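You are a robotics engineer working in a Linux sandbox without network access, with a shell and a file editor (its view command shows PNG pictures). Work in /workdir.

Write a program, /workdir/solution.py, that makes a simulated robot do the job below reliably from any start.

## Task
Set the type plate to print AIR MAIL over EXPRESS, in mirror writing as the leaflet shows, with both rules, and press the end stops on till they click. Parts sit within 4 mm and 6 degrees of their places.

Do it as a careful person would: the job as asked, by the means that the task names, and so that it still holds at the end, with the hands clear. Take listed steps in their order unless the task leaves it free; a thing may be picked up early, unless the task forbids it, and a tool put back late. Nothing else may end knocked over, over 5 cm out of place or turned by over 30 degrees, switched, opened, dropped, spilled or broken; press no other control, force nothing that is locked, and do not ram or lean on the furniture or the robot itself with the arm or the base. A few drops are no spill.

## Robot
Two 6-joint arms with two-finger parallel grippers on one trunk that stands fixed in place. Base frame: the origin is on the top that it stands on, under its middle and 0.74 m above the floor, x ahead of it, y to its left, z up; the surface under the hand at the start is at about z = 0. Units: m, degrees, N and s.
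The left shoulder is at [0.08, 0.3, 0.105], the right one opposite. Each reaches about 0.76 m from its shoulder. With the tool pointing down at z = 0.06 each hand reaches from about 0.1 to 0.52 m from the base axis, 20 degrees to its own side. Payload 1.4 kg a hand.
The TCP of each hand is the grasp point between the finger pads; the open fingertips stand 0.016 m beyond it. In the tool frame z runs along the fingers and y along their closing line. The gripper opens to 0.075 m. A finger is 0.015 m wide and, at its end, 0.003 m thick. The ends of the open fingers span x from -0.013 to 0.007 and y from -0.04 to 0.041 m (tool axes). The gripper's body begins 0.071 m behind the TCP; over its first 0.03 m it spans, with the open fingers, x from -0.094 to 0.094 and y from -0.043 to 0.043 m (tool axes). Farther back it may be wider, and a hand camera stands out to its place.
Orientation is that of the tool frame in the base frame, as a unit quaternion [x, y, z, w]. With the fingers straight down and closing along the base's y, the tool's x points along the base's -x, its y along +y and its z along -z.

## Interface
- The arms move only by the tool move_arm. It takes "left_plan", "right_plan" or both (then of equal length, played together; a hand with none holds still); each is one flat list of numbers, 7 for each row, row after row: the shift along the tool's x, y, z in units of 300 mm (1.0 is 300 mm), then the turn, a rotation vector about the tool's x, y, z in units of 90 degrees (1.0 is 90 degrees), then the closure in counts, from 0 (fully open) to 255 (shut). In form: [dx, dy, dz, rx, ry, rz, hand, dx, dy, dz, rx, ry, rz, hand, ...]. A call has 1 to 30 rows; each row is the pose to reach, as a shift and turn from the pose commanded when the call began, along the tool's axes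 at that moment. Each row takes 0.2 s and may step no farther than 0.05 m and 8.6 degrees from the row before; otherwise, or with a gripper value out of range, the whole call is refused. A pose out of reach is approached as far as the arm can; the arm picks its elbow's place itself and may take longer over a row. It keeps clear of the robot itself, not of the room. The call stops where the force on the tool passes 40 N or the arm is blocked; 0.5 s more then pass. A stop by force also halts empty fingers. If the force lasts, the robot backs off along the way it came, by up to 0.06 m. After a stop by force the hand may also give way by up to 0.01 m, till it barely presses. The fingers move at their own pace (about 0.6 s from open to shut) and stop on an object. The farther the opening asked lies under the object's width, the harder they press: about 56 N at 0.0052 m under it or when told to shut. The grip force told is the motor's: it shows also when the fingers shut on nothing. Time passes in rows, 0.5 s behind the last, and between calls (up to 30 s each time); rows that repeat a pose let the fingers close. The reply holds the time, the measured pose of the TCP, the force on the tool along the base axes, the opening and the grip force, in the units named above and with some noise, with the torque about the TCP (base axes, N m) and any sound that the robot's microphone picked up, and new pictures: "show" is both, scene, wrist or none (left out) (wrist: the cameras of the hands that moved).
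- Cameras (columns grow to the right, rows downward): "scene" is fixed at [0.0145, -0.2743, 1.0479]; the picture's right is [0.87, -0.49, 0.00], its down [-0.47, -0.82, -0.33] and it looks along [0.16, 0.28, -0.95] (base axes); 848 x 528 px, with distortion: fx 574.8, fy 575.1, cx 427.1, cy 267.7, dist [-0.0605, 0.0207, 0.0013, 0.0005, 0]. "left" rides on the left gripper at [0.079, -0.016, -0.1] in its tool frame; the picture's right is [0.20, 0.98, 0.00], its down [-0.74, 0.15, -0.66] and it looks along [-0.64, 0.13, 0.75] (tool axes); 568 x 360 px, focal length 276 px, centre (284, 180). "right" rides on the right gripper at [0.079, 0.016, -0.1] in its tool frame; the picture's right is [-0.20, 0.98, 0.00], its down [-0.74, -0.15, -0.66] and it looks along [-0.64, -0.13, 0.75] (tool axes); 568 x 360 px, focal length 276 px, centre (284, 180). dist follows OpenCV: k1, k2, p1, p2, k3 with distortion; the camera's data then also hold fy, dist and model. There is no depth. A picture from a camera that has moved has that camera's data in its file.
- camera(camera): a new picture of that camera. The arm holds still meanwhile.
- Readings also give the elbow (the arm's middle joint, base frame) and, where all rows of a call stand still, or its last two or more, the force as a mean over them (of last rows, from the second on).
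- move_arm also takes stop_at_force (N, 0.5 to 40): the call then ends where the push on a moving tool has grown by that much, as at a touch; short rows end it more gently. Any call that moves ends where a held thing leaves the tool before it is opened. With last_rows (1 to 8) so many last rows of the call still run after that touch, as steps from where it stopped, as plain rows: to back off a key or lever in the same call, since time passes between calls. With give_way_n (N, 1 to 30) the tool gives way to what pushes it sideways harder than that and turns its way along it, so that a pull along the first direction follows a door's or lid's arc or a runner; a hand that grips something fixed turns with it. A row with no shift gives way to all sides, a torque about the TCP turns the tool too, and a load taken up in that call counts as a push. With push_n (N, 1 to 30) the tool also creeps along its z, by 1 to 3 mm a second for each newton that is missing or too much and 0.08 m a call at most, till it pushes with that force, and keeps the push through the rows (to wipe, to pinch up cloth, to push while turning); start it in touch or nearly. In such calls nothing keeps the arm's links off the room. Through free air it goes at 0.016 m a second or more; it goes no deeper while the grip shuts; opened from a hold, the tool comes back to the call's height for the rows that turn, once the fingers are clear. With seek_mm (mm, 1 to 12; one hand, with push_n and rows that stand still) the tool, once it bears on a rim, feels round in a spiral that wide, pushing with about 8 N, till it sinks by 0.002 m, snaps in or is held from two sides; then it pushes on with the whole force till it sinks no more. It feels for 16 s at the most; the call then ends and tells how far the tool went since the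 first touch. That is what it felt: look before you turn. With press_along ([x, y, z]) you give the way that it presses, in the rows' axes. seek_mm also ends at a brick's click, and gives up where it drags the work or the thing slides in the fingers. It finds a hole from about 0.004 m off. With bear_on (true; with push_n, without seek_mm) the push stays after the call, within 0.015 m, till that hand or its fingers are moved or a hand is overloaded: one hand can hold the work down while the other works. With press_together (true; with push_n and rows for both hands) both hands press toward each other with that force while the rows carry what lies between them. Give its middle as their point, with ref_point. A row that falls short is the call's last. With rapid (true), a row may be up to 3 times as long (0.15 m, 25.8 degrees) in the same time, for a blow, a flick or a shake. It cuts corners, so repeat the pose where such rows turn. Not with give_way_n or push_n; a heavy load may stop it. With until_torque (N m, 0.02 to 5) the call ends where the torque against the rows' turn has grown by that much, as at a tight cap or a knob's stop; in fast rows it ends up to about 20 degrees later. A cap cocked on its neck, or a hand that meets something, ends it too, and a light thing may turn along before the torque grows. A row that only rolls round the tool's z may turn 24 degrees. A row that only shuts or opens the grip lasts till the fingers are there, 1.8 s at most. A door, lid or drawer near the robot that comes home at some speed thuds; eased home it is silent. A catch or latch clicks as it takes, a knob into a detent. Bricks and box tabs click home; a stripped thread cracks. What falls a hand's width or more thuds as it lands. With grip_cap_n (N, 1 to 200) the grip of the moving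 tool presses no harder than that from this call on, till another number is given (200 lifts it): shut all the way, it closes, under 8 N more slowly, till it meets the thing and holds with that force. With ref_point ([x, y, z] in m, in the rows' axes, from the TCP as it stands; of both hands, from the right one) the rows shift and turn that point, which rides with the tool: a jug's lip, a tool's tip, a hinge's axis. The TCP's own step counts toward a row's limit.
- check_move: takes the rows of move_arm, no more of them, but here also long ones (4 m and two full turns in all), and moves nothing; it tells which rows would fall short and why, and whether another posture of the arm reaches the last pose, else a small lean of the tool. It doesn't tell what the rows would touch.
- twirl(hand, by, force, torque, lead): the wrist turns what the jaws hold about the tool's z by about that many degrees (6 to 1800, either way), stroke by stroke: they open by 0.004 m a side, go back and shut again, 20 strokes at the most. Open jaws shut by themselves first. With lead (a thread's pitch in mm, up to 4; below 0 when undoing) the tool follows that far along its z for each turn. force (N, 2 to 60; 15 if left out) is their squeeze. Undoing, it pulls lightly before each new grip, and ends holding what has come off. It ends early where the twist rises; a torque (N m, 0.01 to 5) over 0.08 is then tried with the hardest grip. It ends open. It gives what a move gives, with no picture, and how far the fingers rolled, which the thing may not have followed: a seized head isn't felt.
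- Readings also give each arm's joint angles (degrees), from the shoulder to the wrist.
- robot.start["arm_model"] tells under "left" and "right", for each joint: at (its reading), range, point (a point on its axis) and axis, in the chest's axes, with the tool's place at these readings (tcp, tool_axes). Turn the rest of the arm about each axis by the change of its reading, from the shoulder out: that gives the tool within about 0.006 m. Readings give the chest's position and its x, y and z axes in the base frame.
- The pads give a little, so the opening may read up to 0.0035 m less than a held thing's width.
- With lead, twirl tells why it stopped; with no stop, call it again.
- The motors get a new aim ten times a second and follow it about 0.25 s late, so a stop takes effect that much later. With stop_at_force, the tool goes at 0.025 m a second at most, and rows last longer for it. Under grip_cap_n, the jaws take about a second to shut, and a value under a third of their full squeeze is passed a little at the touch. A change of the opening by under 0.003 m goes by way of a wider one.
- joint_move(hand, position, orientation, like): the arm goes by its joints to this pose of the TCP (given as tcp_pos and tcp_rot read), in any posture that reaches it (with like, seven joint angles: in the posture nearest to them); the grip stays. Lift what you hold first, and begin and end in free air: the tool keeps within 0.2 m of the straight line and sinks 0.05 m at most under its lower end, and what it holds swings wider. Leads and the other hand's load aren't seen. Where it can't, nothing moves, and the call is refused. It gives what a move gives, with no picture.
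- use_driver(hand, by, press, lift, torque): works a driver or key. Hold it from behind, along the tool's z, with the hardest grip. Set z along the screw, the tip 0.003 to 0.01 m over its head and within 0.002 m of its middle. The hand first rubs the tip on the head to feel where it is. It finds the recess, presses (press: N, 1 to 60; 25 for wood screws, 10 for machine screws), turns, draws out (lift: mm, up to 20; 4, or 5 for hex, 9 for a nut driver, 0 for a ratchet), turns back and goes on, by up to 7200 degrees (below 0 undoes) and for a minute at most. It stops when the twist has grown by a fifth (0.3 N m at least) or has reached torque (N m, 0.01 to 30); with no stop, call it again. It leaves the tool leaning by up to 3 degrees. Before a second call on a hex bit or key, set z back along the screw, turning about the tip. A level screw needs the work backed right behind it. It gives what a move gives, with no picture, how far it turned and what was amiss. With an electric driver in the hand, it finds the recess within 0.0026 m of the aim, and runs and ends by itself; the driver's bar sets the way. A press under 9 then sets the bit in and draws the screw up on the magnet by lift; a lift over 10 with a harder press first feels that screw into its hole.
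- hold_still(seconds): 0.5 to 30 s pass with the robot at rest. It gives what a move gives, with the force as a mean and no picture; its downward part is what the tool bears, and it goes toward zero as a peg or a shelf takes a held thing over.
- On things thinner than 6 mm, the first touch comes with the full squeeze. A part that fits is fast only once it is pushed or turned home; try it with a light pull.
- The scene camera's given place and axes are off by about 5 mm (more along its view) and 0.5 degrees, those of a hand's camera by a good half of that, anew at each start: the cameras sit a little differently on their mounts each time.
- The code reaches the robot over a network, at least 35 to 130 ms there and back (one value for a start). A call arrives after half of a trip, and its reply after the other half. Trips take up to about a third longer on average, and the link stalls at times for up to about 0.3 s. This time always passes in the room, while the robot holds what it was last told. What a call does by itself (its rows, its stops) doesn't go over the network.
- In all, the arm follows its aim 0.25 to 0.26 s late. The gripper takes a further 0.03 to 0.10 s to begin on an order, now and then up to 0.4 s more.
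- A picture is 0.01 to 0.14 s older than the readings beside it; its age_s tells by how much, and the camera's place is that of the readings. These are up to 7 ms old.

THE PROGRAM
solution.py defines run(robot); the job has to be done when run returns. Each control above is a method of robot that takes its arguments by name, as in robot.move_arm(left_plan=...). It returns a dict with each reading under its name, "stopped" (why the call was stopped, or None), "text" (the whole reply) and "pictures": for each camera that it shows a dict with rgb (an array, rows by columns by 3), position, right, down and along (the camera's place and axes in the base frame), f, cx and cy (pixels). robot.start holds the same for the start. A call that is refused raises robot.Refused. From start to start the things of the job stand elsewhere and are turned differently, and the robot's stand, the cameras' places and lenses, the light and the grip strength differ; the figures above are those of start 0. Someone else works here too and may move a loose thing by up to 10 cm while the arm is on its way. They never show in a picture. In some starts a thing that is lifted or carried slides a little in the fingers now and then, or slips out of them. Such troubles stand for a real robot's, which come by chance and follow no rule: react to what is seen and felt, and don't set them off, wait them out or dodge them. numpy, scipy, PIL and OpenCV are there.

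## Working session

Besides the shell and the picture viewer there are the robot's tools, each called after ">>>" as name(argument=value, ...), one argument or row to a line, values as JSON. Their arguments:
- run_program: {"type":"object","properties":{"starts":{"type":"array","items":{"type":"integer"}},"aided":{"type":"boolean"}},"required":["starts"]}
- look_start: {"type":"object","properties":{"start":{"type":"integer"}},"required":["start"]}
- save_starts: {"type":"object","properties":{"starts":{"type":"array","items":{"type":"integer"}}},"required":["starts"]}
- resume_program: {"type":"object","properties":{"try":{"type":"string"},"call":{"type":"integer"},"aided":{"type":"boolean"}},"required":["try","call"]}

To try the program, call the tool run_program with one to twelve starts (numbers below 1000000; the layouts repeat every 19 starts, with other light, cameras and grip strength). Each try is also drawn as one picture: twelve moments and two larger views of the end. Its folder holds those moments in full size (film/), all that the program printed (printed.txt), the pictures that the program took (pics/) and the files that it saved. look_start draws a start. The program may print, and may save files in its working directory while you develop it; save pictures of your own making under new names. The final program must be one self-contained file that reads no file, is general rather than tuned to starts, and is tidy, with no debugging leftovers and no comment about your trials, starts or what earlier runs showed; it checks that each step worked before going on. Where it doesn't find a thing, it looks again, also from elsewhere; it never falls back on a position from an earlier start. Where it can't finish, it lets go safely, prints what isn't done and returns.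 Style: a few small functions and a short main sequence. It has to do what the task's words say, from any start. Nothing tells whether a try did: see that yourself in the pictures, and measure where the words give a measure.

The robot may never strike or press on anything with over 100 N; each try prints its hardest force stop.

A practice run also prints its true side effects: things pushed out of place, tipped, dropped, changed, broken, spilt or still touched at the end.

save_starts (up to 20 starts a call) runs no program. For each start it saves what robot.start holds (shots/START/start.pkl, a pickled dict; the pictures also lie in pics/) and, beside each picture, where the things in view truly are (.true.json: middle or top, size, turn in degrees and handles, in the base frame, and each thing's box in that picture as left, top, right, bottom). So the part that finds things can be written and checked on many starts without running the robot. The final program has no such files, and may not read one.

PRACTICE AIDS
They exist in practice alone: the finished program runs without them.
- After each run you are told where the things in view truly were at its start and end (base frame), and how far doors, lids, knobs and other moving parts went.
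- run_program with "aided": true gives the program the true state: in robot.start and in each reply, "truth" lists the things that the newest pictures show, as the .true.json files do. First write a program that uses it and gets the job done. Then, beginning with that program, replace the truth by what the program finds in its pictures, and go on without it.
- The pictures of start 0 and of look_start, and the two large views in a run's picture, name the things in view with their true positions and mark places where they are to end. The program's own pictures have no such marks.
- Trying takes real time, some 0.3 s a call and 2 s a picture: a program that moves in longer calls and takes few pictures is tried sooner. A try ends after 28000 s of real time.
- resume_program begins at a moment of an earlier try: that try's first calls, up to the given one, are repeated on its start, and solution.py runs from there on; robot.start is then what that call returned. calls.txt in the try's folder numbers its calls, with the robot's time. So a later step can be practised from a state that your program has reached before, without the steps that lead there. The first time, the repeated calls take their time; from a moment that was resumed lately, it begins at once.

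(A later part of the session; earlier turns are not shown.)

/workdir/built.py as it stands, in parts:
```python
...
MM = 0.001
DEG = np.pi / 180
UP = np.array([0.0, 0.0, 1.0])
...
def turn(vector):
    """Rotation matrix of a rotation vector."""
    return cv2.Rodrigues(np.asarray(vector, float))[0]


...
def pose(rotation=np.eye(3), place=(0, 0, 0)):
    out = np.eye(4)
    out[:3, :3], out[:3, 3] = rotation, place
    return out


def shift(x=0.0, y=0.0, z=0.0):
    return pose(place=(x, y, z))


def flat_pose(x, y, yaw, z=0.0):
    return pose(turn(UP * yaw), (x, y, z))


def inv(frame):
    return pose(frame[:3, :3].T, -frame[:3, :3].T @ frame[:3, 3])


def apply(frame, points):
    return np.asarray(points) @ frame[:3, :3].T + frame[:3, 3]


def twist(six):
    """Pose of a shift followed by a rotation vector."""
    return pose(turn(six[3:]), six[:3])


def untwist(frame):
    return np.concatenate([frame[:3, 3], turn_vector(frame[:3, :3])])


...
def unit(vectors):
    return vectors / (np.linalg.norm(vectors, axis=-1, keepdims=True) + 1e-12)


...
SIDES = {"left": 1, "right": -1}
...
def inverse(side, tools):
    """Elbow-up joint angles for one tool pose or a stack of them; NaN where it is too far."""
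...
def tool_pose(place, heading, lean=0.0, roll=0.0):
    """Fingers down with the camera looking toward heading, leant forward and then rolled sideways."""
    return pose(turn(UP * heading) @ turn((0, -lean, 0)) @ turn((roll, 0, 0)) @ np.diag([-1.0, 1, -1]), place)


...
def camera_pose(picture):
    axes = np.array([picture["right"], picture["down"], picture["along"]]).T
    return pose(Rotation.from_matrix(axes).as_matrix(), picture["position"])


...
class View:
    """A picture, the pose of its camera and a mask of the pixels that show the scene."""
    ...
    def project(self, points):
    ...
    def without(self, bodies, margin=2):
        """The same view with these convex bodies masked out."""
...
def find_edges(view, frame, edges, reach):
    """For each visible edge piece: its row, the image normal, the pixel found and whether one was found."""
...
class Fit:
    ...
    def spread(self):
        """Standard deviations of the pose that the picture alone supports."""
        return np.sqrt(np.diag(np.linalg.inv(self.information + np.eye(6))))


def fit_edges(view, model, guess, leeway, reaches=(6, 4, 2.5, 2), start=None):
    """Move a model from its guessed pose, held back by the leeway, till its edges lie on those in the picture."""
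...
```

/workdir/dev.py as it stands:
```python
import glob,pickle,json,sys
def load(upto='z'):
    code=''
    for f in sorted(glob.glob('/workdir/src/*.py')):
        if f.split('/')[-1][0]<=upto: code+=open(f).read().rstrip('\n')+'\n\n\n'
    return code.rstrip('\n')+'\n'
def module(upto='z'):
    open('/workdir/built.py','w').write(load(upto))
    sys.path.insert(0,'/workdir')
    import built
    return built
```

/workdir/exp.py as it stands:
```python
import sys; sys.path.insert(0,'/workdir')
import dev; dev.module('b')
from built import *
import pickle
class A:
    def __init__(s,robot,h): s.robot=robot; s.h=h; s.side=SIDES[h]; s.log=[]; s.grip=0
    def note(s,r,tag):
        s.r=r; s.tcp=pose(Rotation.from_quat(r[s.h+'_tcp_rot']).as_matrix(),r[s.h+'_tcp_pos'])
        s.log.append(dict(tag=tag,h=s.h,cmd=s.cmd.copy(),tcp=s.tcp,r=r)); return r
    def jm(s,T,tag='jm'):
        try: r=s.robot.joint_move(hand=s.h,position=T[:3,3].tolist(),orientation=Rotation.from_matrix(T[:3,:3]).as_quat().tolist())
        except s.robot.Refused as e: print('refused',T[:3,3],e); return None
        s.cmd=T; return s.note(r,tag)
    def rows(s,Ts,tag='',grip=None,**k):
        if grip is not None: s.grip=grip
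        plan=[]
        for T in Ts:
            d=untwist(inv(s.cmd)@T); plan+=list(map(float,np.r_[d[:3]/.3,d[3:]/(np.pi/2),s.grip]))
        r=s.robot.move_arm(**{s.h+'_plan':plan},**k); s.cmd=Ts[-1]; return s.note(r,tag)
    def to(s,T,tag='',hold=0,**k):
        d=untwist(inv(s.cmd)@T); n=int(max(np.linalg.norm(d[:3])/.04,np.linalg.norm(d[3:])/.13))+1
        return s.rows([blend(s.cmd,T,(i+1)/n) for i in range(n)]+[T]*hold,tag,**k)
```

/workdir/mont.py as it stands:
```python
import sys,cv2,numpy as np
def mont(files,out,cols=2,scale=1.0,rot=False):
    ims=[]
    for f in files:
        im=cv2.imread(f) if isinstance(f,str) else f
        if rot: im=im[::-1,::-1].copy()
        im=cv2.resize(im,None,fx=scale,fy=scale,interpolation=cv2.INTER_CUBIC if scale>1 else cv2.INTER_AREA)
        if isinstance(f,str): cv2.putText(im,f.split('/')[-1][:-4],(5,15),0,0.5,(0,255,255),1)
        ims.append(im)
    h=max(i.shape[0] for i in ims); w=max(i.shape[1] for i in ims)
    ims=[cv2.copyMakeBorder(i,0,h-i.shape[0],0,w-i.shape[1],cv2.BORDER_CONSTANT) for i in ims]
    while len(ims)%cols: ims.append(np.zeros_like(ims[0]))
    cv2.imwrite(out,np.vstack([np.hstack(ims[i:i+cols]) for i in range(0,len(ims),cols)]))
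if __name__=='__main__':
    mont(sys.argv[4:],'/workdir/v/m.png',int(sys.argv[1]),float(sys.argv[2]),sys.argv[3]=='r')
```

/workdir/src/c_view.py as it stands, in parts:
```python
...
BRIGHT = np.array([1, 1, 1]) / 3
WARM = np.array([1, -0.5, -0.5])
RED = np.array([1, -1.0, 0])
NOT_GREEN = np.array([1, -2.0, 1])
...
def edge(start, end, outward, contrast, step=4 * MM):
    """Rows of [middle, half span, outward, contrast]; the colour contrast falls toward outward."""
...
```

```bash
cd /workdir; sed -i 's/^RED = np.array(\[1, -1.0, 0\])/RED = np.array([1, -1.6, 0.6])/' src/c_view.py; cat > src/d_shapes.py <<'EOF'
# ---------------------------------------------------------------- shapes of the parts, the plate and the hand

BODY, RELIEF, STROKE = 20 * MM, 23 * MM, 1.75 * MM
BOWL = [(6.5, -10), (6.5, 10), (-3.3, 10), (-6.5, 7), (-6.5, 2), (-3.3, -0.8), (6.5, -0.8)]
GLYPHS = {
    "A": [[(-6.5, -10), (0, 10), (6.5, -10)], [(-4, -3.8), (4, -3.8)]],
    "E": [[(-6.5, 10), (6.5, 10), (6.5, -10), (-6.5, -10)], [(6.5, 0), (-3.5, 0)]],
    "I": [[(0, 10), (0, -10)], [(-3.3, 10), (3.3, 10)], [(-3.3, -10), (3.3, -10)]],
    "L": [[(6.5, 10), (6.5, -10), (-6.5, -10)]],
    "M": [[(-6.5, -10), (-6.5, 10), (0, -3), (6.5, 10), (6.5, -10)]],
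    "N": [[(6.5, -10), (6.5, 10), (-6.5, -10), (-6.5, 10)]],
    "P": [BOWL],
    "R": [BOWL, [(0, -0.8), (-6.5, -10)]],
    "S": [[(-6.5, 7), (-3.3, 10), (3.3, 10), (6.5, 7), (6.5, 3), (-6.5, -3), (-6.5, -7), (-3.3, -10), (3.3, -10),
           (6.5, -7)]],
    "T": [[(-6.5, 10), (6.5, 10)], [(0, 10), (0, -10)]],
    "X": [[(-6.5, -10), (6.5, 10)], [(6.5, -10), (-6.5, 10)]],
}
QUADRANTS = np.array([[1.0, -1, 0], [1, 1, 0], [-1, 1, 0], [-1, -1, 0]])
FACES = np.array([[1.0, 0, 0], [0, 1, 0], [-1, 0, 0], [0, -1, 0]])


def box(half_x, half_y, low, high):
    return np.vstack([QUADRANTS * [half_x, half_y, 0] + UP * z for z in (low, high)])


class Type:
    """A wooden block or rule with raised red strokes; its frame lies in the middle of its foot."""

    def __init__(self, half, lines, turns):
        self.half, self.turns = np.array(half) * MM, turns
        self.strokes = [np.array(pair) * MM for line in lines for pair in zip(line, line[1:])]
        self.corners = box(*self.half, 0, BODY)
        self.hull = box(*self.half, 0, RELIEF if lines else BODY)
        self.ink_edges = self.stroke_edges()

    def ink_distance(self, points):
        distance = np.full(points.shape[:-1], 1.0)
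        for a, b in self.strokes:
            along, local = unit(b - a), points[..., :2] - (a + b) / 2
            beyond = np.abs(local @ along) - np.linalg.norm(b - a) / 2 + 0.3 * MM
            distance = np.minimum(distance, np.maximum(beyond, np.abs(local @ [-along[1], along[0]])) - STROKE)
        return distance

    def stroke_edges(self):
        rows = [np.zeros((0, 12))]
        for a, b in self.strokes:
            a, b = np.append(a, RELIEF), np.append(b, RELIEF)
            for outward in np.cross(UP, unit(b - a)) * [[1], [-1]]:
                rows.append(edge(a + outward * STROKE, b + outward * STROKE, outward, RED, self.half[0] / 10 + 3 * MM))
        rows = np.vstack(rows)
        return rows[self.ink_distance(rows[:, :3] + 1.6 * MM * rows[:, 6:9]) > 1.2 * MM]

    def edges(self, eye):
        """Edges that can be seen from this point."""
        foot, rows = self.corners[:4], []
        facing = ((eye - foot) * FACES).sum(1) > 0
        for i, j in zip(range(4), (1, 2, 3, 0)):
            inset, step = unit(foot[j] - foot[i]) * 1.5 * MM, max(np.linalg.norm(foot[j] - foot[i]) / 16, 3.5 * MM)
            a, b = foot[i] + inset, foot[j] - inset
            rows.append(edge(a + UP * BODY, b + UP * BODY, FACES[i], BRIGHT if facing[i] else WARM, step))
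            if facing[i]:
                rows.append(edge(a, b, FACES[i] - UP, WARM, step))
            if facing[i] != facing[j]:
                rows.append(edge(foot[j] + UP * 2 * MM, foot[j] + UP * 18 * MM, FACES[i] + FACES[j], WARM))
        rows = np.vstack(rows)
        sight = eye - rows[:, :3]
        behind_ink = self.ink_distance(rows[:, :3] + sight * (RELIEF - rows[:, 2:3]) / sight[:, 2:]) < 1.2 * MM
        return np.vstack([rows[~(behind_ink & (rows[:, 2] > 19 * MM))], self.ink_edges])


class EndStop:
    """A black cylinder with a hole underneath."""

    def __init__(self, radius, height):
        self.half, self.height, self.turns = np.array([radius, radius]), height, 12
        angles = np.arange(24) * np.pi / 12
        self.ring = np.column_stack([np.cos(angles), np.sin(angles), 0 * angles])
        self.hull = self.corners = np.vstack([self.ring * radius, self.ring * radius + UP * height])

    def edges(self, eye):
        radius, rows = self.half[0], []
        for outward in self.ring:
            rim, span = outward * radius, np.cross(UP, outward) * radius / 8
            facing = unit((eye - rim)[:2]) @ outward[:2]
            if facing > 0.15:
                rows.append(edge(rim - span, rim + span, outward - UP, -BRIGHT))
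            elif facing < -0.15:
                rows.append(edge(rim - span + UP * self.height, rim + span + UP * self.height, outward, -BRIGHT))
        grazing = np.arccos(radius / max(np.linalg.norm(eye[:2]), 1.01 * radius))
        for sign in (1, -1):
            outward = turn(UP * sign * grazing) @ unit(eye * [1, 1, 0])
            rim = outward * radius
            rows.append(edge(rim + UP * 2 * MM, rim + UP * (self.height - 2 * MM), outward, -BRIGHT))
        return np.vstack(rows)


SHAPES = {letter: Type((10, 14), lines, 2 if letter in "INSX" else 1) for letter, lines in GLYPHS.items()}
SHAPES["blank"] = Type((10, 14), [], 2)
SHAPES["rule"] = Type((80, 5), [[(-76.5, 0), (76.5, 0)]], 2)
SHAPES["stop"] = EndStop(10 * MM, 20 * MM)

# The plate's frame lies on the table under its middle: x along the lines, y toward the upper line.
PLATE_HALF, PLATE_TOP, PLATE_FLOOR = np.array([104, 82.1]) * MM, 14 * MM, 8 * MM
CHANNELS = np.array([[-94.3, 92.5, 26, 14.15], [-84.1, 82.4, -26, 14.15],
                     [-80.15, 80.15, 68, 5.1], [-80.15, 80.15, -68, 5.1]]) * MM
PINS = np.array([[-82.2, 26], [-72.0, -26]]) * MM
PITCH = 20.3 * MM
PLATE_HULL = box(*PLATE_HALF, 0, PLATE_TOP)


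def plate_edges(eye):
    """The plate's rim, and the upper and lower edges of the dark channel walls that face this point."""
    rim = PLATE_HULL[4:]
    rows = [edge(rim[i], rim[(i + 1) % 4], FACES[i], NOT_GREEN, 12 * MM)[1:-1] for i in range(4)]
    for left, right, middle, half in CHANNELS:
        corners = QUADRANTS * [(right - left) / 2, half, 0] + [(left + right) / 2, middle, 0]
        for i, outward in enumerate(FACES):
            a, b = corners[i], corners[(i + 1) % 4]
            inset = unit(b - a) * 2 * MM
            for z, way in ((PLATE_TOP - 0.45 * MM, UP), (PLATE_FLOOR - 0.25 * MM, -UP)):
                wall = edge(a + inset + UP * z, b - inset + UP * z, way, -BRIGHT, (6 + 6 * (i % 2)) * MM)
                sight = eye - wall[:, :3]
                slope = -(sight @ outward) / sight[:, 2]
                breadth = -(sight @ outward) / (sight ** 2).sum(1)
                open_floor = (way[2] > 0) | (i % 2 == 0) | (slope * 6 * MM < 2 * half - 3 * MM)
                rows.append(wall[(breadth > 1.3) & open_floor])
    return np.vstack(rows)


# Finger outline in the tool frame: x, distance outward from the pad, z.
FINGER_TIP, FINGER_KNEE, FINGER_ROOT, BACK_TIP, BACK_ROOT = np.array(
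    [[6.71, 2.59, 14.92], [6.96, 7.37, -12.27], [7.53, 23.76, -52.78], [-5.66, -0.33, 14.01], [-45.5, 1.48, -30.99]]) * MM
FINGER_HULLS = [np.array(points) * MM for points in (
    [[7, 2.6, 16], [7, -0.4, 16], [-5.5, -0.4, 16], [-5.5, 2.6, 16], [7, 7.4, -12], [7, 1, -12], [-29, 1, -12]],
    [[7, 7.4, -12], [7, 1, -12], [-29, 1, -12], [8, 25, -53], [8, 25, -75], [8, 2, -75], [-70, 2, -60], [-70, 25, -60]])]
PALM = shift(-0.035) @ np.eye(4)
PALM = apply(PALM, box(0.052, 0.05, -0.1, -0.062))
FULL_OPENING, TIP_DEPTH = 75 * MM, 16 * MM


def on_finger(points, sign, opening):
    return points * [1, sign, 1] + [0, sign * opening / 2, 0]


def hand_bodies(opening):
    return [on_finger(hull, sign, opening) for hull in FINGER_HULLS for sign in (1, -1)] + [PALM]


def open_finger_edges(_eye):
    rows = []
    for sign in (1, -1):
        tip, knee, root, back_tip, back_root = on_finger(
            np.array([FINGER_TIP, FINGER_KNEE, FINGER_ROOT, BACK_TIP, BACK_ROOT]), sign, FULL_OPENING)
        rows += [edge(tip, knee, (0, sign, 0), -BRIGHT)[1:], edge(knee, root, (0, sign, 0), -BRIGHT)[1:-2],
                 edge(back_tip, back_root, (-0.3, -sign, 0.2), -BRIGHT)[1:-4]]
    return np.vstack(rows)


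def camera_mount(side):
    """Nominal pose of a hand's camera in the tool frame."""
    axes = [[0.2030 * side, -0.7387, -0.6427], [0.9792, 0.1536 * side, 0.1328 * side], [0, -0.6563, 0.7545]]
    return pose(Rotation.from_matrix(axes).as_matrix(), (0.0786, -0.0164 * side, -0.1001))
EOF
python3 - <<'EOF'
s=open('/workdir/src/d_shapes.py').read()
s=s.replace("""PALM = shift(-0.035) @ np.eye(4)
PALM = apply(PALM, box(0.052, 0.05, -0.1, -0.062))
""","PALM = box(0.052, 0.05, -0.1, -0.062) - [0.035, 0, 0]\n")
open('/workdir/src/d_shapes.py','w').write(s)
EOF
cat > solution.py <<'EOF'
import sys; sys.path.insert(0,'/workdir')
from exp import *
def run(robot):
    rng=np.random.default_rng(1); log=[]
    for h in ('left','right'):
        a=A(robot,h); s=a.side
        T=tool_pose([0.31,s*0.0,0.06],-s*80*DEG); a.jm(T)
        a.to(a.cmd,'view',show='wrist',grip=0)
        for ax,steps in ((0,[1.5]*4+[-1.5]*6+[1.5]*4),(1,[1.5]*4+[-1.5]*6+[1.5]*3),(2,[2]*3+[-2]*6)):
            for st in steps:
                d=np.zeros(3); d[ax]=st*MM; a.to(shift(*d)@a.cmd,'view',show='wrist',hold=1)
        for i in range(4): a.to(a.cmd,'view',show='wrist',hold=1)
        for i in range(3):
            a.note(robot.hold_still(seconds=1),'x'); r=dict(a.r); r['pictures']=robot.camera(camera=h)['pictures']; a.note(r,'view')
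        a.jm(tool_pose([0.25,s*0.35,0.12],0)); log+=a.log
    pickle.dump(log,open('log.pkl','wb'))
EOF
```

```text
(no output)
```

>>> run_program(
  starts=[5],
)

```text
start 5: the program ran to its end; ended at 102 s after 98 calls; force stops 0; side effects: none; picture: runs/007_start5/film.png
truly, at the start (base frame, m): type plate middle [0.31, 0.0, 0.011], turned -90.0 degrees; letter a type block middle [0.496, 0.087, 0.012], turned 156.0 degrees; letter i type block middle [0.469, -0.01, 0.012], turned 99.0 degrees; letter r type block middle [0.306, 0.152, 0.012], turned 128.0 degrees; blank type block middle [0.234, -0.356, 0.01], turned -35.0 degrees; letter m type block middle [0.089, 0.055, 0.012], turned 77.0 degrees; letter a type block middle [0.434, 0.047, 0.012], turned -144.0 degrees; letter i type block middle [0.29, 0.208, 0.012], turned 122.0 degrees; letter l type block middle [0.143, 0.082, 0.012], turned -15.0 degrees; letter e type block middle [0.462, -0.214, 0.012], turned 130.0 degrees; letter x type block middle [0.228, -0.145, 0.012], turned 1.0 degrees; letter p type block middle [0.165, -0.077, 0.012], turned -26.0 degrees; letter r type block middle [0.16, 0.015, 0.012], turned -52.0 degrees; letter e type block middle [0.382, 0.254, 0.012], turned -3.0 degrees; letter s type block middle [0.078, -0.127, 0.012], turned -72.0 degrees; letter s type block middle [0.368, -0.25, 0.012], turned -68.0 degrees
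truly, at the end (base frame, m): type plate middle [0.31, 0.0, 0.011], turned -90.0 degrees; letter a type block middle [0.496, 0.087, 0.012], turned 156.0 degrees; letter i type block middle [0.469, -0.01, 0.012], turned 99.0 degrees; letter r type block middle [0.306, 0.152, 0.012], turned 128.0 degrees; blank type block middle [0.234, -0.356, 0.01], turned -35.0 degrees; letter m type block middle [0.089, 0.055, 0.012], turned 77.0 degrees; letter a type block middle [0.434, 0.047, 0.012], turned -144.0 degrees; letter i type block middle [0.29, 0.208, 0.012], turned 122.0 degrees; letter l type block middle [0.143, 0.082, 0.012], turned -15.0 degrees; letter e type block middle [0.462, -0.214, 0.012], turned 130.0 degrees; letter x type block middle [0.228, -0.145, 0.012], turned 1.0 degrees; letter p type block middle [0.165, -0.077, 0.012], turned -26.0 degrees; letter r type block middle [0.16, 0.015, 0.012], turned -52.0 degrees; letter e type block middle [0.382, 0.254, 0.012], turned -3.0 degrees; letter s type block middle [0.078, -0.127, 0.012], turned -72.0 degrees; letter s type block middle [0.368, -0.25, 0.012], turned -68.0 degrees
```

```bash
cd /workdir; cat > t12.py <<'EOF'
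import dev; dev.module('d')
from built import *
import pickle,time
from mont import mont
np.set_printoptions(precision=2,suppress=True,linewidth=190)
log=pickle.load(open('runs/007_start5/log.pkl','rb')); W=flat_pose(.31,0,-np.pi/2); rng=np.random.default_rng(0); out=[]
def draw(v,F,E,reach=2):
    im=cv2.resize(v.rgb[...,::-1].astype(np.uint8)*1,None,fx=1.4,fy=1.4); im[cv2.resize(v.clear,None,fx=1.4,fy=1.4)<.5]//=2
    e,n,t,f=find_edges(v,F,E,reach); p=v.project(apply(F,e[:,:3]))
    for a,b,nn,ff in zip(p,t,n,f): cv2.circle(im,tuple(np.round((a+.5)*1.4-.5).astype(int).tolist()),1,(0,255,0) if ff and abs((a-b)@nn)<.9 else (0,0,255),-1)
    return im
for h in SIDES:
    sd=SIDES[h]; L=[e for e in log if e['h']==h and e['tag']=='view']; M=camera_mount(sd)
    ft=fit_edges(View(L[0]['r']['pictures'][h],M),open_finger_edges,np.eye(4),[.003]*3+[.004]*3,(14,10,6,4,2.5)); Mt=inv(ft.frame)@M; print(h,untwist(ft.frame)*1e3,ft.hits,ft.share)
    F=None; rows=[]
    for e in L:
        p=e['r']['pictures'][h]; tool=camera_pose(p)@inv(M); v=View(p,tool@Mt).without([apply(tool,b) for b in hand_bodies(.075)],3)
        if F is None: F=max((fit_edges(v,plate_edges,W,[.03]*3+[.1]*3,(14,10,6,4,3,2),start=W@twist(rng.normal(0,1,6)*[.008,.008,.004,.03,.03,.03])) for k in range(30)),key=lambda f:f.hits).frame
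        t=time.time(); f=fit_edges(v,plate_edges,F,[.01]*3+[.05]*3); t=time.time()-t; F=f.frame
        true=W@inv(F)@tool; rows.append(np.r_[e['cmd'][:3,3]/MM,tool[:3,3]/MM,true[:3,3]/MM,inverse(sd,tool)/DEG,(inverse(sd,true)-inverse(sd,tool))/DEG,f.hits,f.share])
    rows=np.array(rows); print(t,f.spread()*[1e3,1e3,1e3,57,57,57],rows[0,-2:]); rows[:,:-2]-=rows[0,:-2]; out.append(draw(v,F,plate_edges(apply(inv(F),v.camera[:3,3]))))
    if h=='left':
        for r in rows: print(r[:3].round(1),r[3:6].round(1),r[6:9].round(1),'q',r[9:12].round(2),'dq',r[15:21])
mont(out,'v/m.png',2,1)
EOF
OMP_NUM_THREADS=1 python3 t12.py
```

```text
left [-1.22 -1.69  3.47  0.12 -0.86  0.19] 43 0.8958333333333334
0.015037775039672852 [0.37 0.07 0.14 0.14 0.17 0.11] [88.  1.]
[0. 0. 0.] [0. 0. 0.] [0. 0. 0.] q [0. 0. 0.] dq [0. 0. 0. 0. 0. 0.]
[1.5 0.  0. ] [ 1.8  1.3 -0.9] [ 2.1  1.3 -1. ] q [ 0.33  0.16 -0.03] dq [ 0.03  0.   -0.   -0.02 -0.01  0.01]
[3. 0. 0.] [ 3.5  1.7 -1.1] [ 4.1  1.6 -1.2] q [ 0.54  0.68 -0.81] dq [ 0.06  0.01  0.01 -0.02  0.   -0.  ]
[4.5 0.  0. ] [ 4.5  2.3 -0.2] [ 5.   2.2 -0.3] q [ 0.69  0.71 -1.06] dq [ 0.03  0.14 -0.17  0.16  0.03 -0.08]
[6. 0. 0.] [ 6.1  2.1 -0.5] [ 6.4  2.5 -0.7] q [ 0.85  1.02 -1.48] dq [ 0.07 -0.28  0.5  -0.34 -0.04  0.05]
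[4.5 0.  0. ] [ 5.8  2.  -0.5] [ 6.3  2.5 -0.7] q [ 0.8   0.98 -1.42] dq [ 0.07 -0.34  0.6  -0.46  0.05  0.03]
[3. 0. 0.] [ 4.6  3.  -0.9] [ 5.6  3.4 -1.3] q [ 0.77  0.96 -1.24] dq [ 0.1  -0.17  0.36 -0.31  0.1   0.05]
[1.5 0.  0. ] [ 4.4  3.  -0.9] [ 5.6  3.6 -1.2] q [ 0.75  0.89 -1.13] dq [ 0.15 -0.06  0.17 -0.14  0.06  0.02]
[0. 0. 0.] [ 2.7  3.9 -2.2] [ 4.7  4.8 -2.9] q [ 0.63  0.85 -0.72] dq [ 0.27 -0.02  0.15 -0.19  0.06  0.03]
[-1.5  0.   0. ] [ 0.9  4.3 -2.4] [ 3.1  5.4 -3. ] q [ 0.46  0.6  -0.25] dq [ 0.29  0.14 -0.14  0.04  0.09 -0.  ]
[-3.  0.  0.] [-0.6  4.5 -2.4] [ 1.6  5.7 -2.9] q [0.32 0.4  0.09] dq [ 0.31  0.08 -0.1   0.03  0.05  0.08]
[-1.5  0.   0. ] [ 0.7  5.4 -2.3] [ 1.6  5.5 -2.8] q [0.55 0.4  0.05] dq [ 0.07  0.19 -0.25  0.15  0.05 -0.09]
[0. 0. 0.] [ 0.6  4.1 -1.1] [ 2.2  4.9 -1.5] q [ 0.42  0.41 -0.26] dq [ 0.22 -0.    0.02 -0.06 -0.    0.07]
[1.5 0.  0. ] [2.8 3.4 0.2] [ 3.1  3.2 -0.1] q [ 0.61  0.57 -0.86] dq [-0.04 -0.08  0.17 -0.17  0.14 -0.1 ]
[3. 0. 0.] [3.6 2.9 0.2] [ 4.3  3.3 -0.1] q [ 0.65  0.71 -1.11] dq [ 0.08 -0.1   0.23 -0.16  0.07  0.  ]
[3.  1.5 0. ] [ 4.1  3.9 -0.1] [ 4.7  4.1 -0.3] q [ 0.79  0.61 -0.86] dq [ 0.05 -0.11  0.2  -0.17  0.04  0.04]
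[3. 3. 0.] [ 3.4  5.8 -2.1] [ 4.1  6.1 -2.6] q [ 0.88  0.63 -0.37] dq [ 0.04 -0.04  0.11 -0.09  0.08 -0.  ]
[3.  4.5 0. ] [ 3.7  6.9 -2.5] [ 4.7  7.4 -3.3] q [ 0.99  0.52 -0.09] dq [ 0.11  0.08 -0.02  0.01  0.02  0.07]
[3. 6. 0.] [ 3.5  8.9 -2.8] [ 4.4  9.3 -3.2] q [1.14 0.24 0.45] dq [ 0.08 -0.01  0.02 -0.01  0.01  0.06]
[3.  4.5 0. ] [ 3.7  8.4 -2.9] [ 4.6  8.9 -3.3] q [1.11 0.29 0.38] dq [ 0.1  -0.13  0.21 -0.19  0.01  0.08]
[3. 3. 0.] [ 4.2  7.  -1.6] [ 5.4  7.7 -2. ] q [1.03 0.31 0.01] dq [ 0.17 -0.04  0.1  -0.08  0.01  0.06]
[3.  1.5 0. ] [ 5.3  5.4 -0.5] [ 6.6  6.1 -1. ] q [ 1.03  0.5  -0.59] dq [ 0.17 -0.03  0.12 -0.07  0.03  0.01]
[3. 0. 0.] [5.2 3.9 0.3] [7.1 5.2 0. ] q [ 0.89  0.66 -1.05] dq [ 0.27 -0.22  0.39 -0.29  0.08  0.09]
[ 3.  -1.5  0. ] [5.6 2.5 0.4] [ 7.9  4.  -0.1] q [ 0.82  0.97 -1.59] dq [ 0.37 -0.15  0.37 -0.3  -0.    0.15]
[ 3. -3.  0.] [5.8 0.5 0.2] [8.1 1.7 0. ] q [ 0.67  1.39 -2.23] dq [ 0.37  0.    0.07 -0.03 -0.02  0.08]
[ 3.  -1.5  0. ] [ 6.   1.2 -0.5] [ 7.7  2.1 -0.9] q [ 0.75  1.48 -2.19] dq [ 0.28 -0.06  0.19 -0.12 -0.02  0.09]
[3. 0. 0.] [ 5.6  2.9 -1.6] [ 6.8  3.4 -2.3] q [ 0.86  1.4  -1.76] dq [ 0.14 -0.07  0.27 -0.21  0.06  0.03]
[3.  1.5 0. ] [ 4.8  4.1 -3.4] [ 5.9  4.3 -4. ] q [ 0.87  1.34 -1.22] dq [ 0.1   0.08 -0.   -0.02  0.12 -0.05]
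[3.  1.5 2. ] [ 4.4  4.1 -3.2] [ 5.8  5.  -3.8] q [ 0.83  1.33 -1.23] dq [ 0.22 -0.2   0.41 -0.32 -0.03  0.15]
[3.  1.5 4. ] [ 4.5  5.  -1.9] [ 5.4  5.5 -2.6] q [ 0.91  1.26 -1.4 ] dq [ 0.11 -0.18  0.4  -0.32  0.01  0.06]
[3.  1.5 6. ] [ 4.5  4.5 -0. ] [ 5.6  5.  -0.8] q [ 0.87  1.27 -1.86] dq [ 0.12 -0.17  0.39 -0.32  0.08 -0.  ]
[3.  1.5 4. ] [4.4 4.3 0.4] [ 5.6  4.9 -0.2] q [ 0.84  1.17 -1.8 ] dq [ 0.15 -0.04  0.15 -0.11  0.08  0.  ]
[3.  1.5 2. ] [ 4.3  5.1 -0.7] [ 5.3  5.5 -1.4] q [ 0.9   1.17 -1.54] dq [ 0.1  -0.12  0.31 -0.25  0.06  0.02]
[3.  1.5 0. ] [ 3.8  6.  -2.9] [ 4.8  6.1 -3.4] q [ 0.92  0.96 -0.69] dq [ 0.09  0.05 -0.01 -0.03  0.04  0.02]
[ 3.   1.5 -2. ] [ 4.5  5.1 -4.4] [ 5.3  5.6 -4.8] q [ 0.94  1.07 -0.55] dq [ 0.08 -0.08  0.17 -0.11  0.08  0.04]
[ 3.   1.5 -4. ] [ 4.7  5.1 -5.4] [ 5.5  5.5 -5.8] q [ 0.95  0.99 -0.22] dq [ 0.1   0.02  0.03  0.   -0.    0.08]
[ 3.   1.5 -6. ] [ 3.9  5.4 -7.9] [ 5.1  5.9 -8.4] q [0.89 0.98 0.39] dq [ 0.13  0.02  0.03 -0.08  0.03  0.08]
[ 3.   1.5 -6. ] [ 3.9  5.4 -7.9] [ 5.1  5.9 -8.4] q [0.88 0.96 0.42] dq [ 0.14  0.05  0.   -0.06  0.04  0.1 ]
[ 3.   1.5 -6. ] [ 3.9  5.4 -7.9] [ 5.1  6.  -8.4] q [0.88 0.96 0.42] dq [ 0.15  0.08 -0.06  0.01  0.03  0.08]
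[ 3.   1.5 -6. ] [ 3.9  5.4 -7.9] [ 5.2  5.9 -8.4] q [0.88 0.96 0.42] dq [ 0.15  0.06 -0.03 -0.03  0.04  0.08]
[ 3.   1.5 -6. ] [ 3.9  5.4 -7.9] [ 5.1  5.8 -8.4] q [0.88 0.96 0.42] dq [ 0.13  0.12 -0.12  0.03  0.07  0.04]
[ 3.   1.5 -6. ] [ 4.   5.4 -7.9] [ 5.2  5.9 -8.4] q [0.89 0.97 0.4 ] dq [ 0.13  0.06 -0.02 -0.03  0.06  0.03]
[ 3.   1.5 -6. ] [ 4.   5.4 -7.9] [ 5.2  6.1 -8.3] q [0.89 0.97 0.4 ] dq [ 0.18 -0.03  0.1  -0.12 -0.02  0.15]
[ 3.   1.5 -6. ] [ 4.   5.4 -7.9] [ 5.2  6.1 -8.3] q [0.89 0.97 0.4 ] dq [ 0.18  0.03  0.01 -0.02 -0.03  0.13]
right [ 0.7  -2.6   0.83  0.53  1.33  0.08] 46 0.9583333333333334
0.018651723861694336 [0.41 0.09 0.2  0.16 0.2  0.13] [92.    0.94]
```

View /workdir/v/m.png

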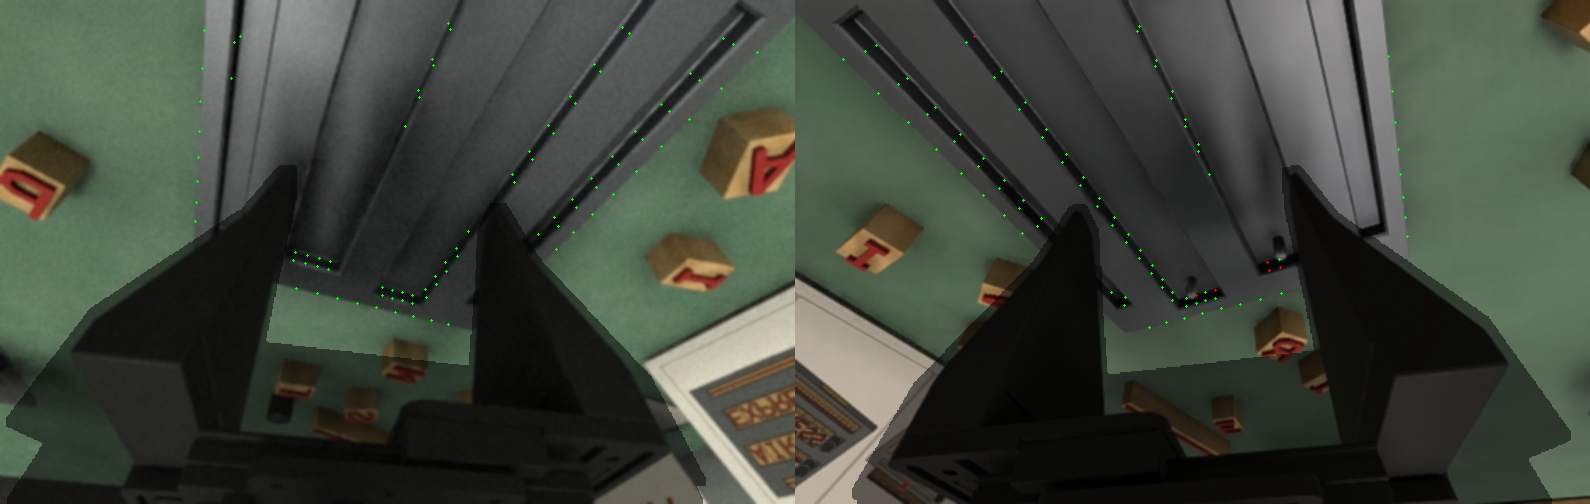

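```bash
cd /workdir && ls && cat dev.py && cat src/a_geom.py src/b_kin.py
```

```text
__pycache__
built.py
cal0.pkl
cal10.pkl
cal5.pkl
dev.py
exp.py
glyphs.pkl
mont.py
o0.txt
o10.txt
o5.txt
pics
runs
shots
solution.py
src
start0
t1.py
t10.py
t11.py
t12.py
t2.py
t3.py
t4.py
t5.py
t6.py
t7.py
t8.py
t9.py
v
import glob,pickle,json,sys
def load(upto='z'):
    code=''
    for f in sorted(glob.glob('/workdir/src/*.py')):
        if f.split('/')[-1][0]<=upto: code+=open(f).read().rstrip('\n')+'\n\n\n'
    return code.rstrip('\n')+'\n'
def module(upto='z'):
    open('/workdir/built.py','w').write(load(upto))
    sys.path.insert(0,'/workdir')
    import built
    return built
import copy
import itertools
from dataclasses import dataclass, field

import cv2
import numpy as np
from scipy import ndimage
from scipy.spatial.transform import Rotation

MM = 0.001
DEG = np.pi / 180
UP = np.array([0.0, 0.0, 1.0])


# ---------------------------------------------------------------- geometry

def turn(vector):
    """Rotation matrix of a rotation vector."""
    return cv2.Rodrigues(np.asarray(vector, float))[0]


def turn_vector(rotation):
    return Rotation.from_matrix(rotation).as_rotvec()


def pose(rotation=np.eye(3), place=(0, 0, 0)):
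    out = np.eye(4)
    out[:3, :3], out[:3, 3] = rotation, place
    return out


def shift(x=0.0, y=0.0, z=0.0):
    return pose(place=(x, y, z))


def flat_pose(x, y, yaw, z=0.0):
    return pose(turn(UP * yaw), (x, y, z))


def inv(frame):
    return pose(frame[:3, :3].T, -frame[:3, :3].T @ frame[:3, 3])


def apply(frame, points):
    return np.asarray(points) @ frame[:3, :3].T + frame[:3, 3]


def twist(six):
    """Pose of a shift followed by a rotation vector."""
    return pose(turn(six[3:]), six[:3])


def untwist(frame):
    return np.concatenate([frame[:3, 3], turn_vector(frame[:3, :3])])


def yaw_of(frame):
    return np.arctan2(frame[1, 0] - frame[0, 1], frame[0, 0] + frame[1, 1])


def wrap(angle, period=2 * np.pi):
    return (angle + period / 2) % period - period / 2


def unit(vectors):
    return vectors / (np.linalg.norm(vectors, axis=-1, keepdims=True) + 1e-12)


def blend(a, b, share):
    """Pose that lies the given share of the way from a to b."""
    rotation = a[:3, :3] @ turn(share * turn_vector(a[:3, :3].T @ b[:3, :3]))
    return pose(rotation, a[:3, 3] + share * (b[:3, 3] - a[:3, 3]))
# ---------------------------------------------------------------- arm kinematics

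SIDES = {"left": 1, "right": -1}
TOOL_AXES = np.array([[0.0, 0, 1], [0, 1, 0], [-1, 0, 0]])
UPPER_ARM, FOREARM, WRIST_LINK = 0.264, np.array([0.245, 0, 0.06]), 0.074
TOOL_OFFSET = np.array([0.1663, 0, -0.044])
JOINT_AXES = np.eye(3)[[2, 1, 1, 1, 2, 0]]
JOINT_LOW = np.radians([-145, -85, -72, -86, -85, -115])
JOINT_HIGH = np.radians([145, 115, 82, 86, 85, 115])


def arm_root(side):
    return np.array([0.06, 0.3 * side, 0.105])


def link_frames(side, joints):
    """Frames of the six links, then that of the TCP."""
    offsets = [arm_root(side), (0.02, 0, 0), (0, 0, UPPER_ARM), FOREARM, (WRIST_LINK, 0, 0), (0, 0, 0)]
    frames = [np.eye(4)]
    for offset, axis, angle in zip(offsets, JOINT_AXES, joints):
        frames.append(frames[-1] @ pose(turn(axis * angle), offset))
    return frames[1:] + [frames[-1] @ pose(TOOL_AXES, TOOL_OFFSET)]


def forward(side, joints):
    return link_frames(side, joints)[-1]


def inverse(side, tools):
    """Elbow-up joint angles for one tool pose or a stack of them; NaN where it is too far."""
    axes = tools[..., :3, :3] @ TOOL_AXES.T
    wrist = tools[..., :3, 3] - axes @ TOOL_OFFSET - arm_root(side)
    swing = np.arctan2(wrist[..., 1], wrist[..., 0])
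    cos, sin = np.cos(swing)[..., None], np.sin(swing)[..., None]
    ahead = cos * axes[..., 0, :] + sin * axes[..., 1, :]
    across = cos * axes[..., 1, :] - sin * axes[..., 0, :]
    pitch = np.arctan2(-axes[..., 2, 0], ahead[..., 0])
    out = np.hypot(wrist[..., 0], wrist[..., 1]) - 0.02 - WRIST_LINK * np.cos(pitch)
    up = wrist[..., 2] + WRIST_LINK * np.sin(pitch)
    forearm = np.linalg.norm(FOREARM)
    with np.errstate(invalid="ignore"):
        bend = np.arccos((out ** 2 + up ** 2 - UPPER_ARM ** 2 - forearm ** 2) / (2 * UPPER_ARM * forearm))
    shoulder = np.arctan2(out, up) - np.arctan2(forearm * np.sin(bend), UPPER_ARM + forearm * np.cos(bend))
    elbow = bend - np.arctan2(FOREARM[0], FOREARM[2])
    return np.stack([swing, shoulder, elbow, pitch - shoulder - elbow, np.arcsin(np.clip(across[..., 0], -1, 1)),
                     np.arctan2(-across[..., 2], across[..., 1])], -1)


def joint_room(joints):
    """Angle left to the nearest joint limit; negative beyond it."""
    return np.nan_to_num(np.minimum(joints - JOINT_LOW, JOINT_HIGH - joints).min(-1), nan=-1.0)


def tool_pose(place, heading, lean=0.0, roll=0.0):
    """Fingers down with the camera looking toward heading, leant forward and then rolled sideways."""
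    return pose(turn(UP * heading) @ turn((0, -lean, 0)) @ turn((roll, 0, 0)) @ np.diag([-1.0, 1, -1]), place)
```

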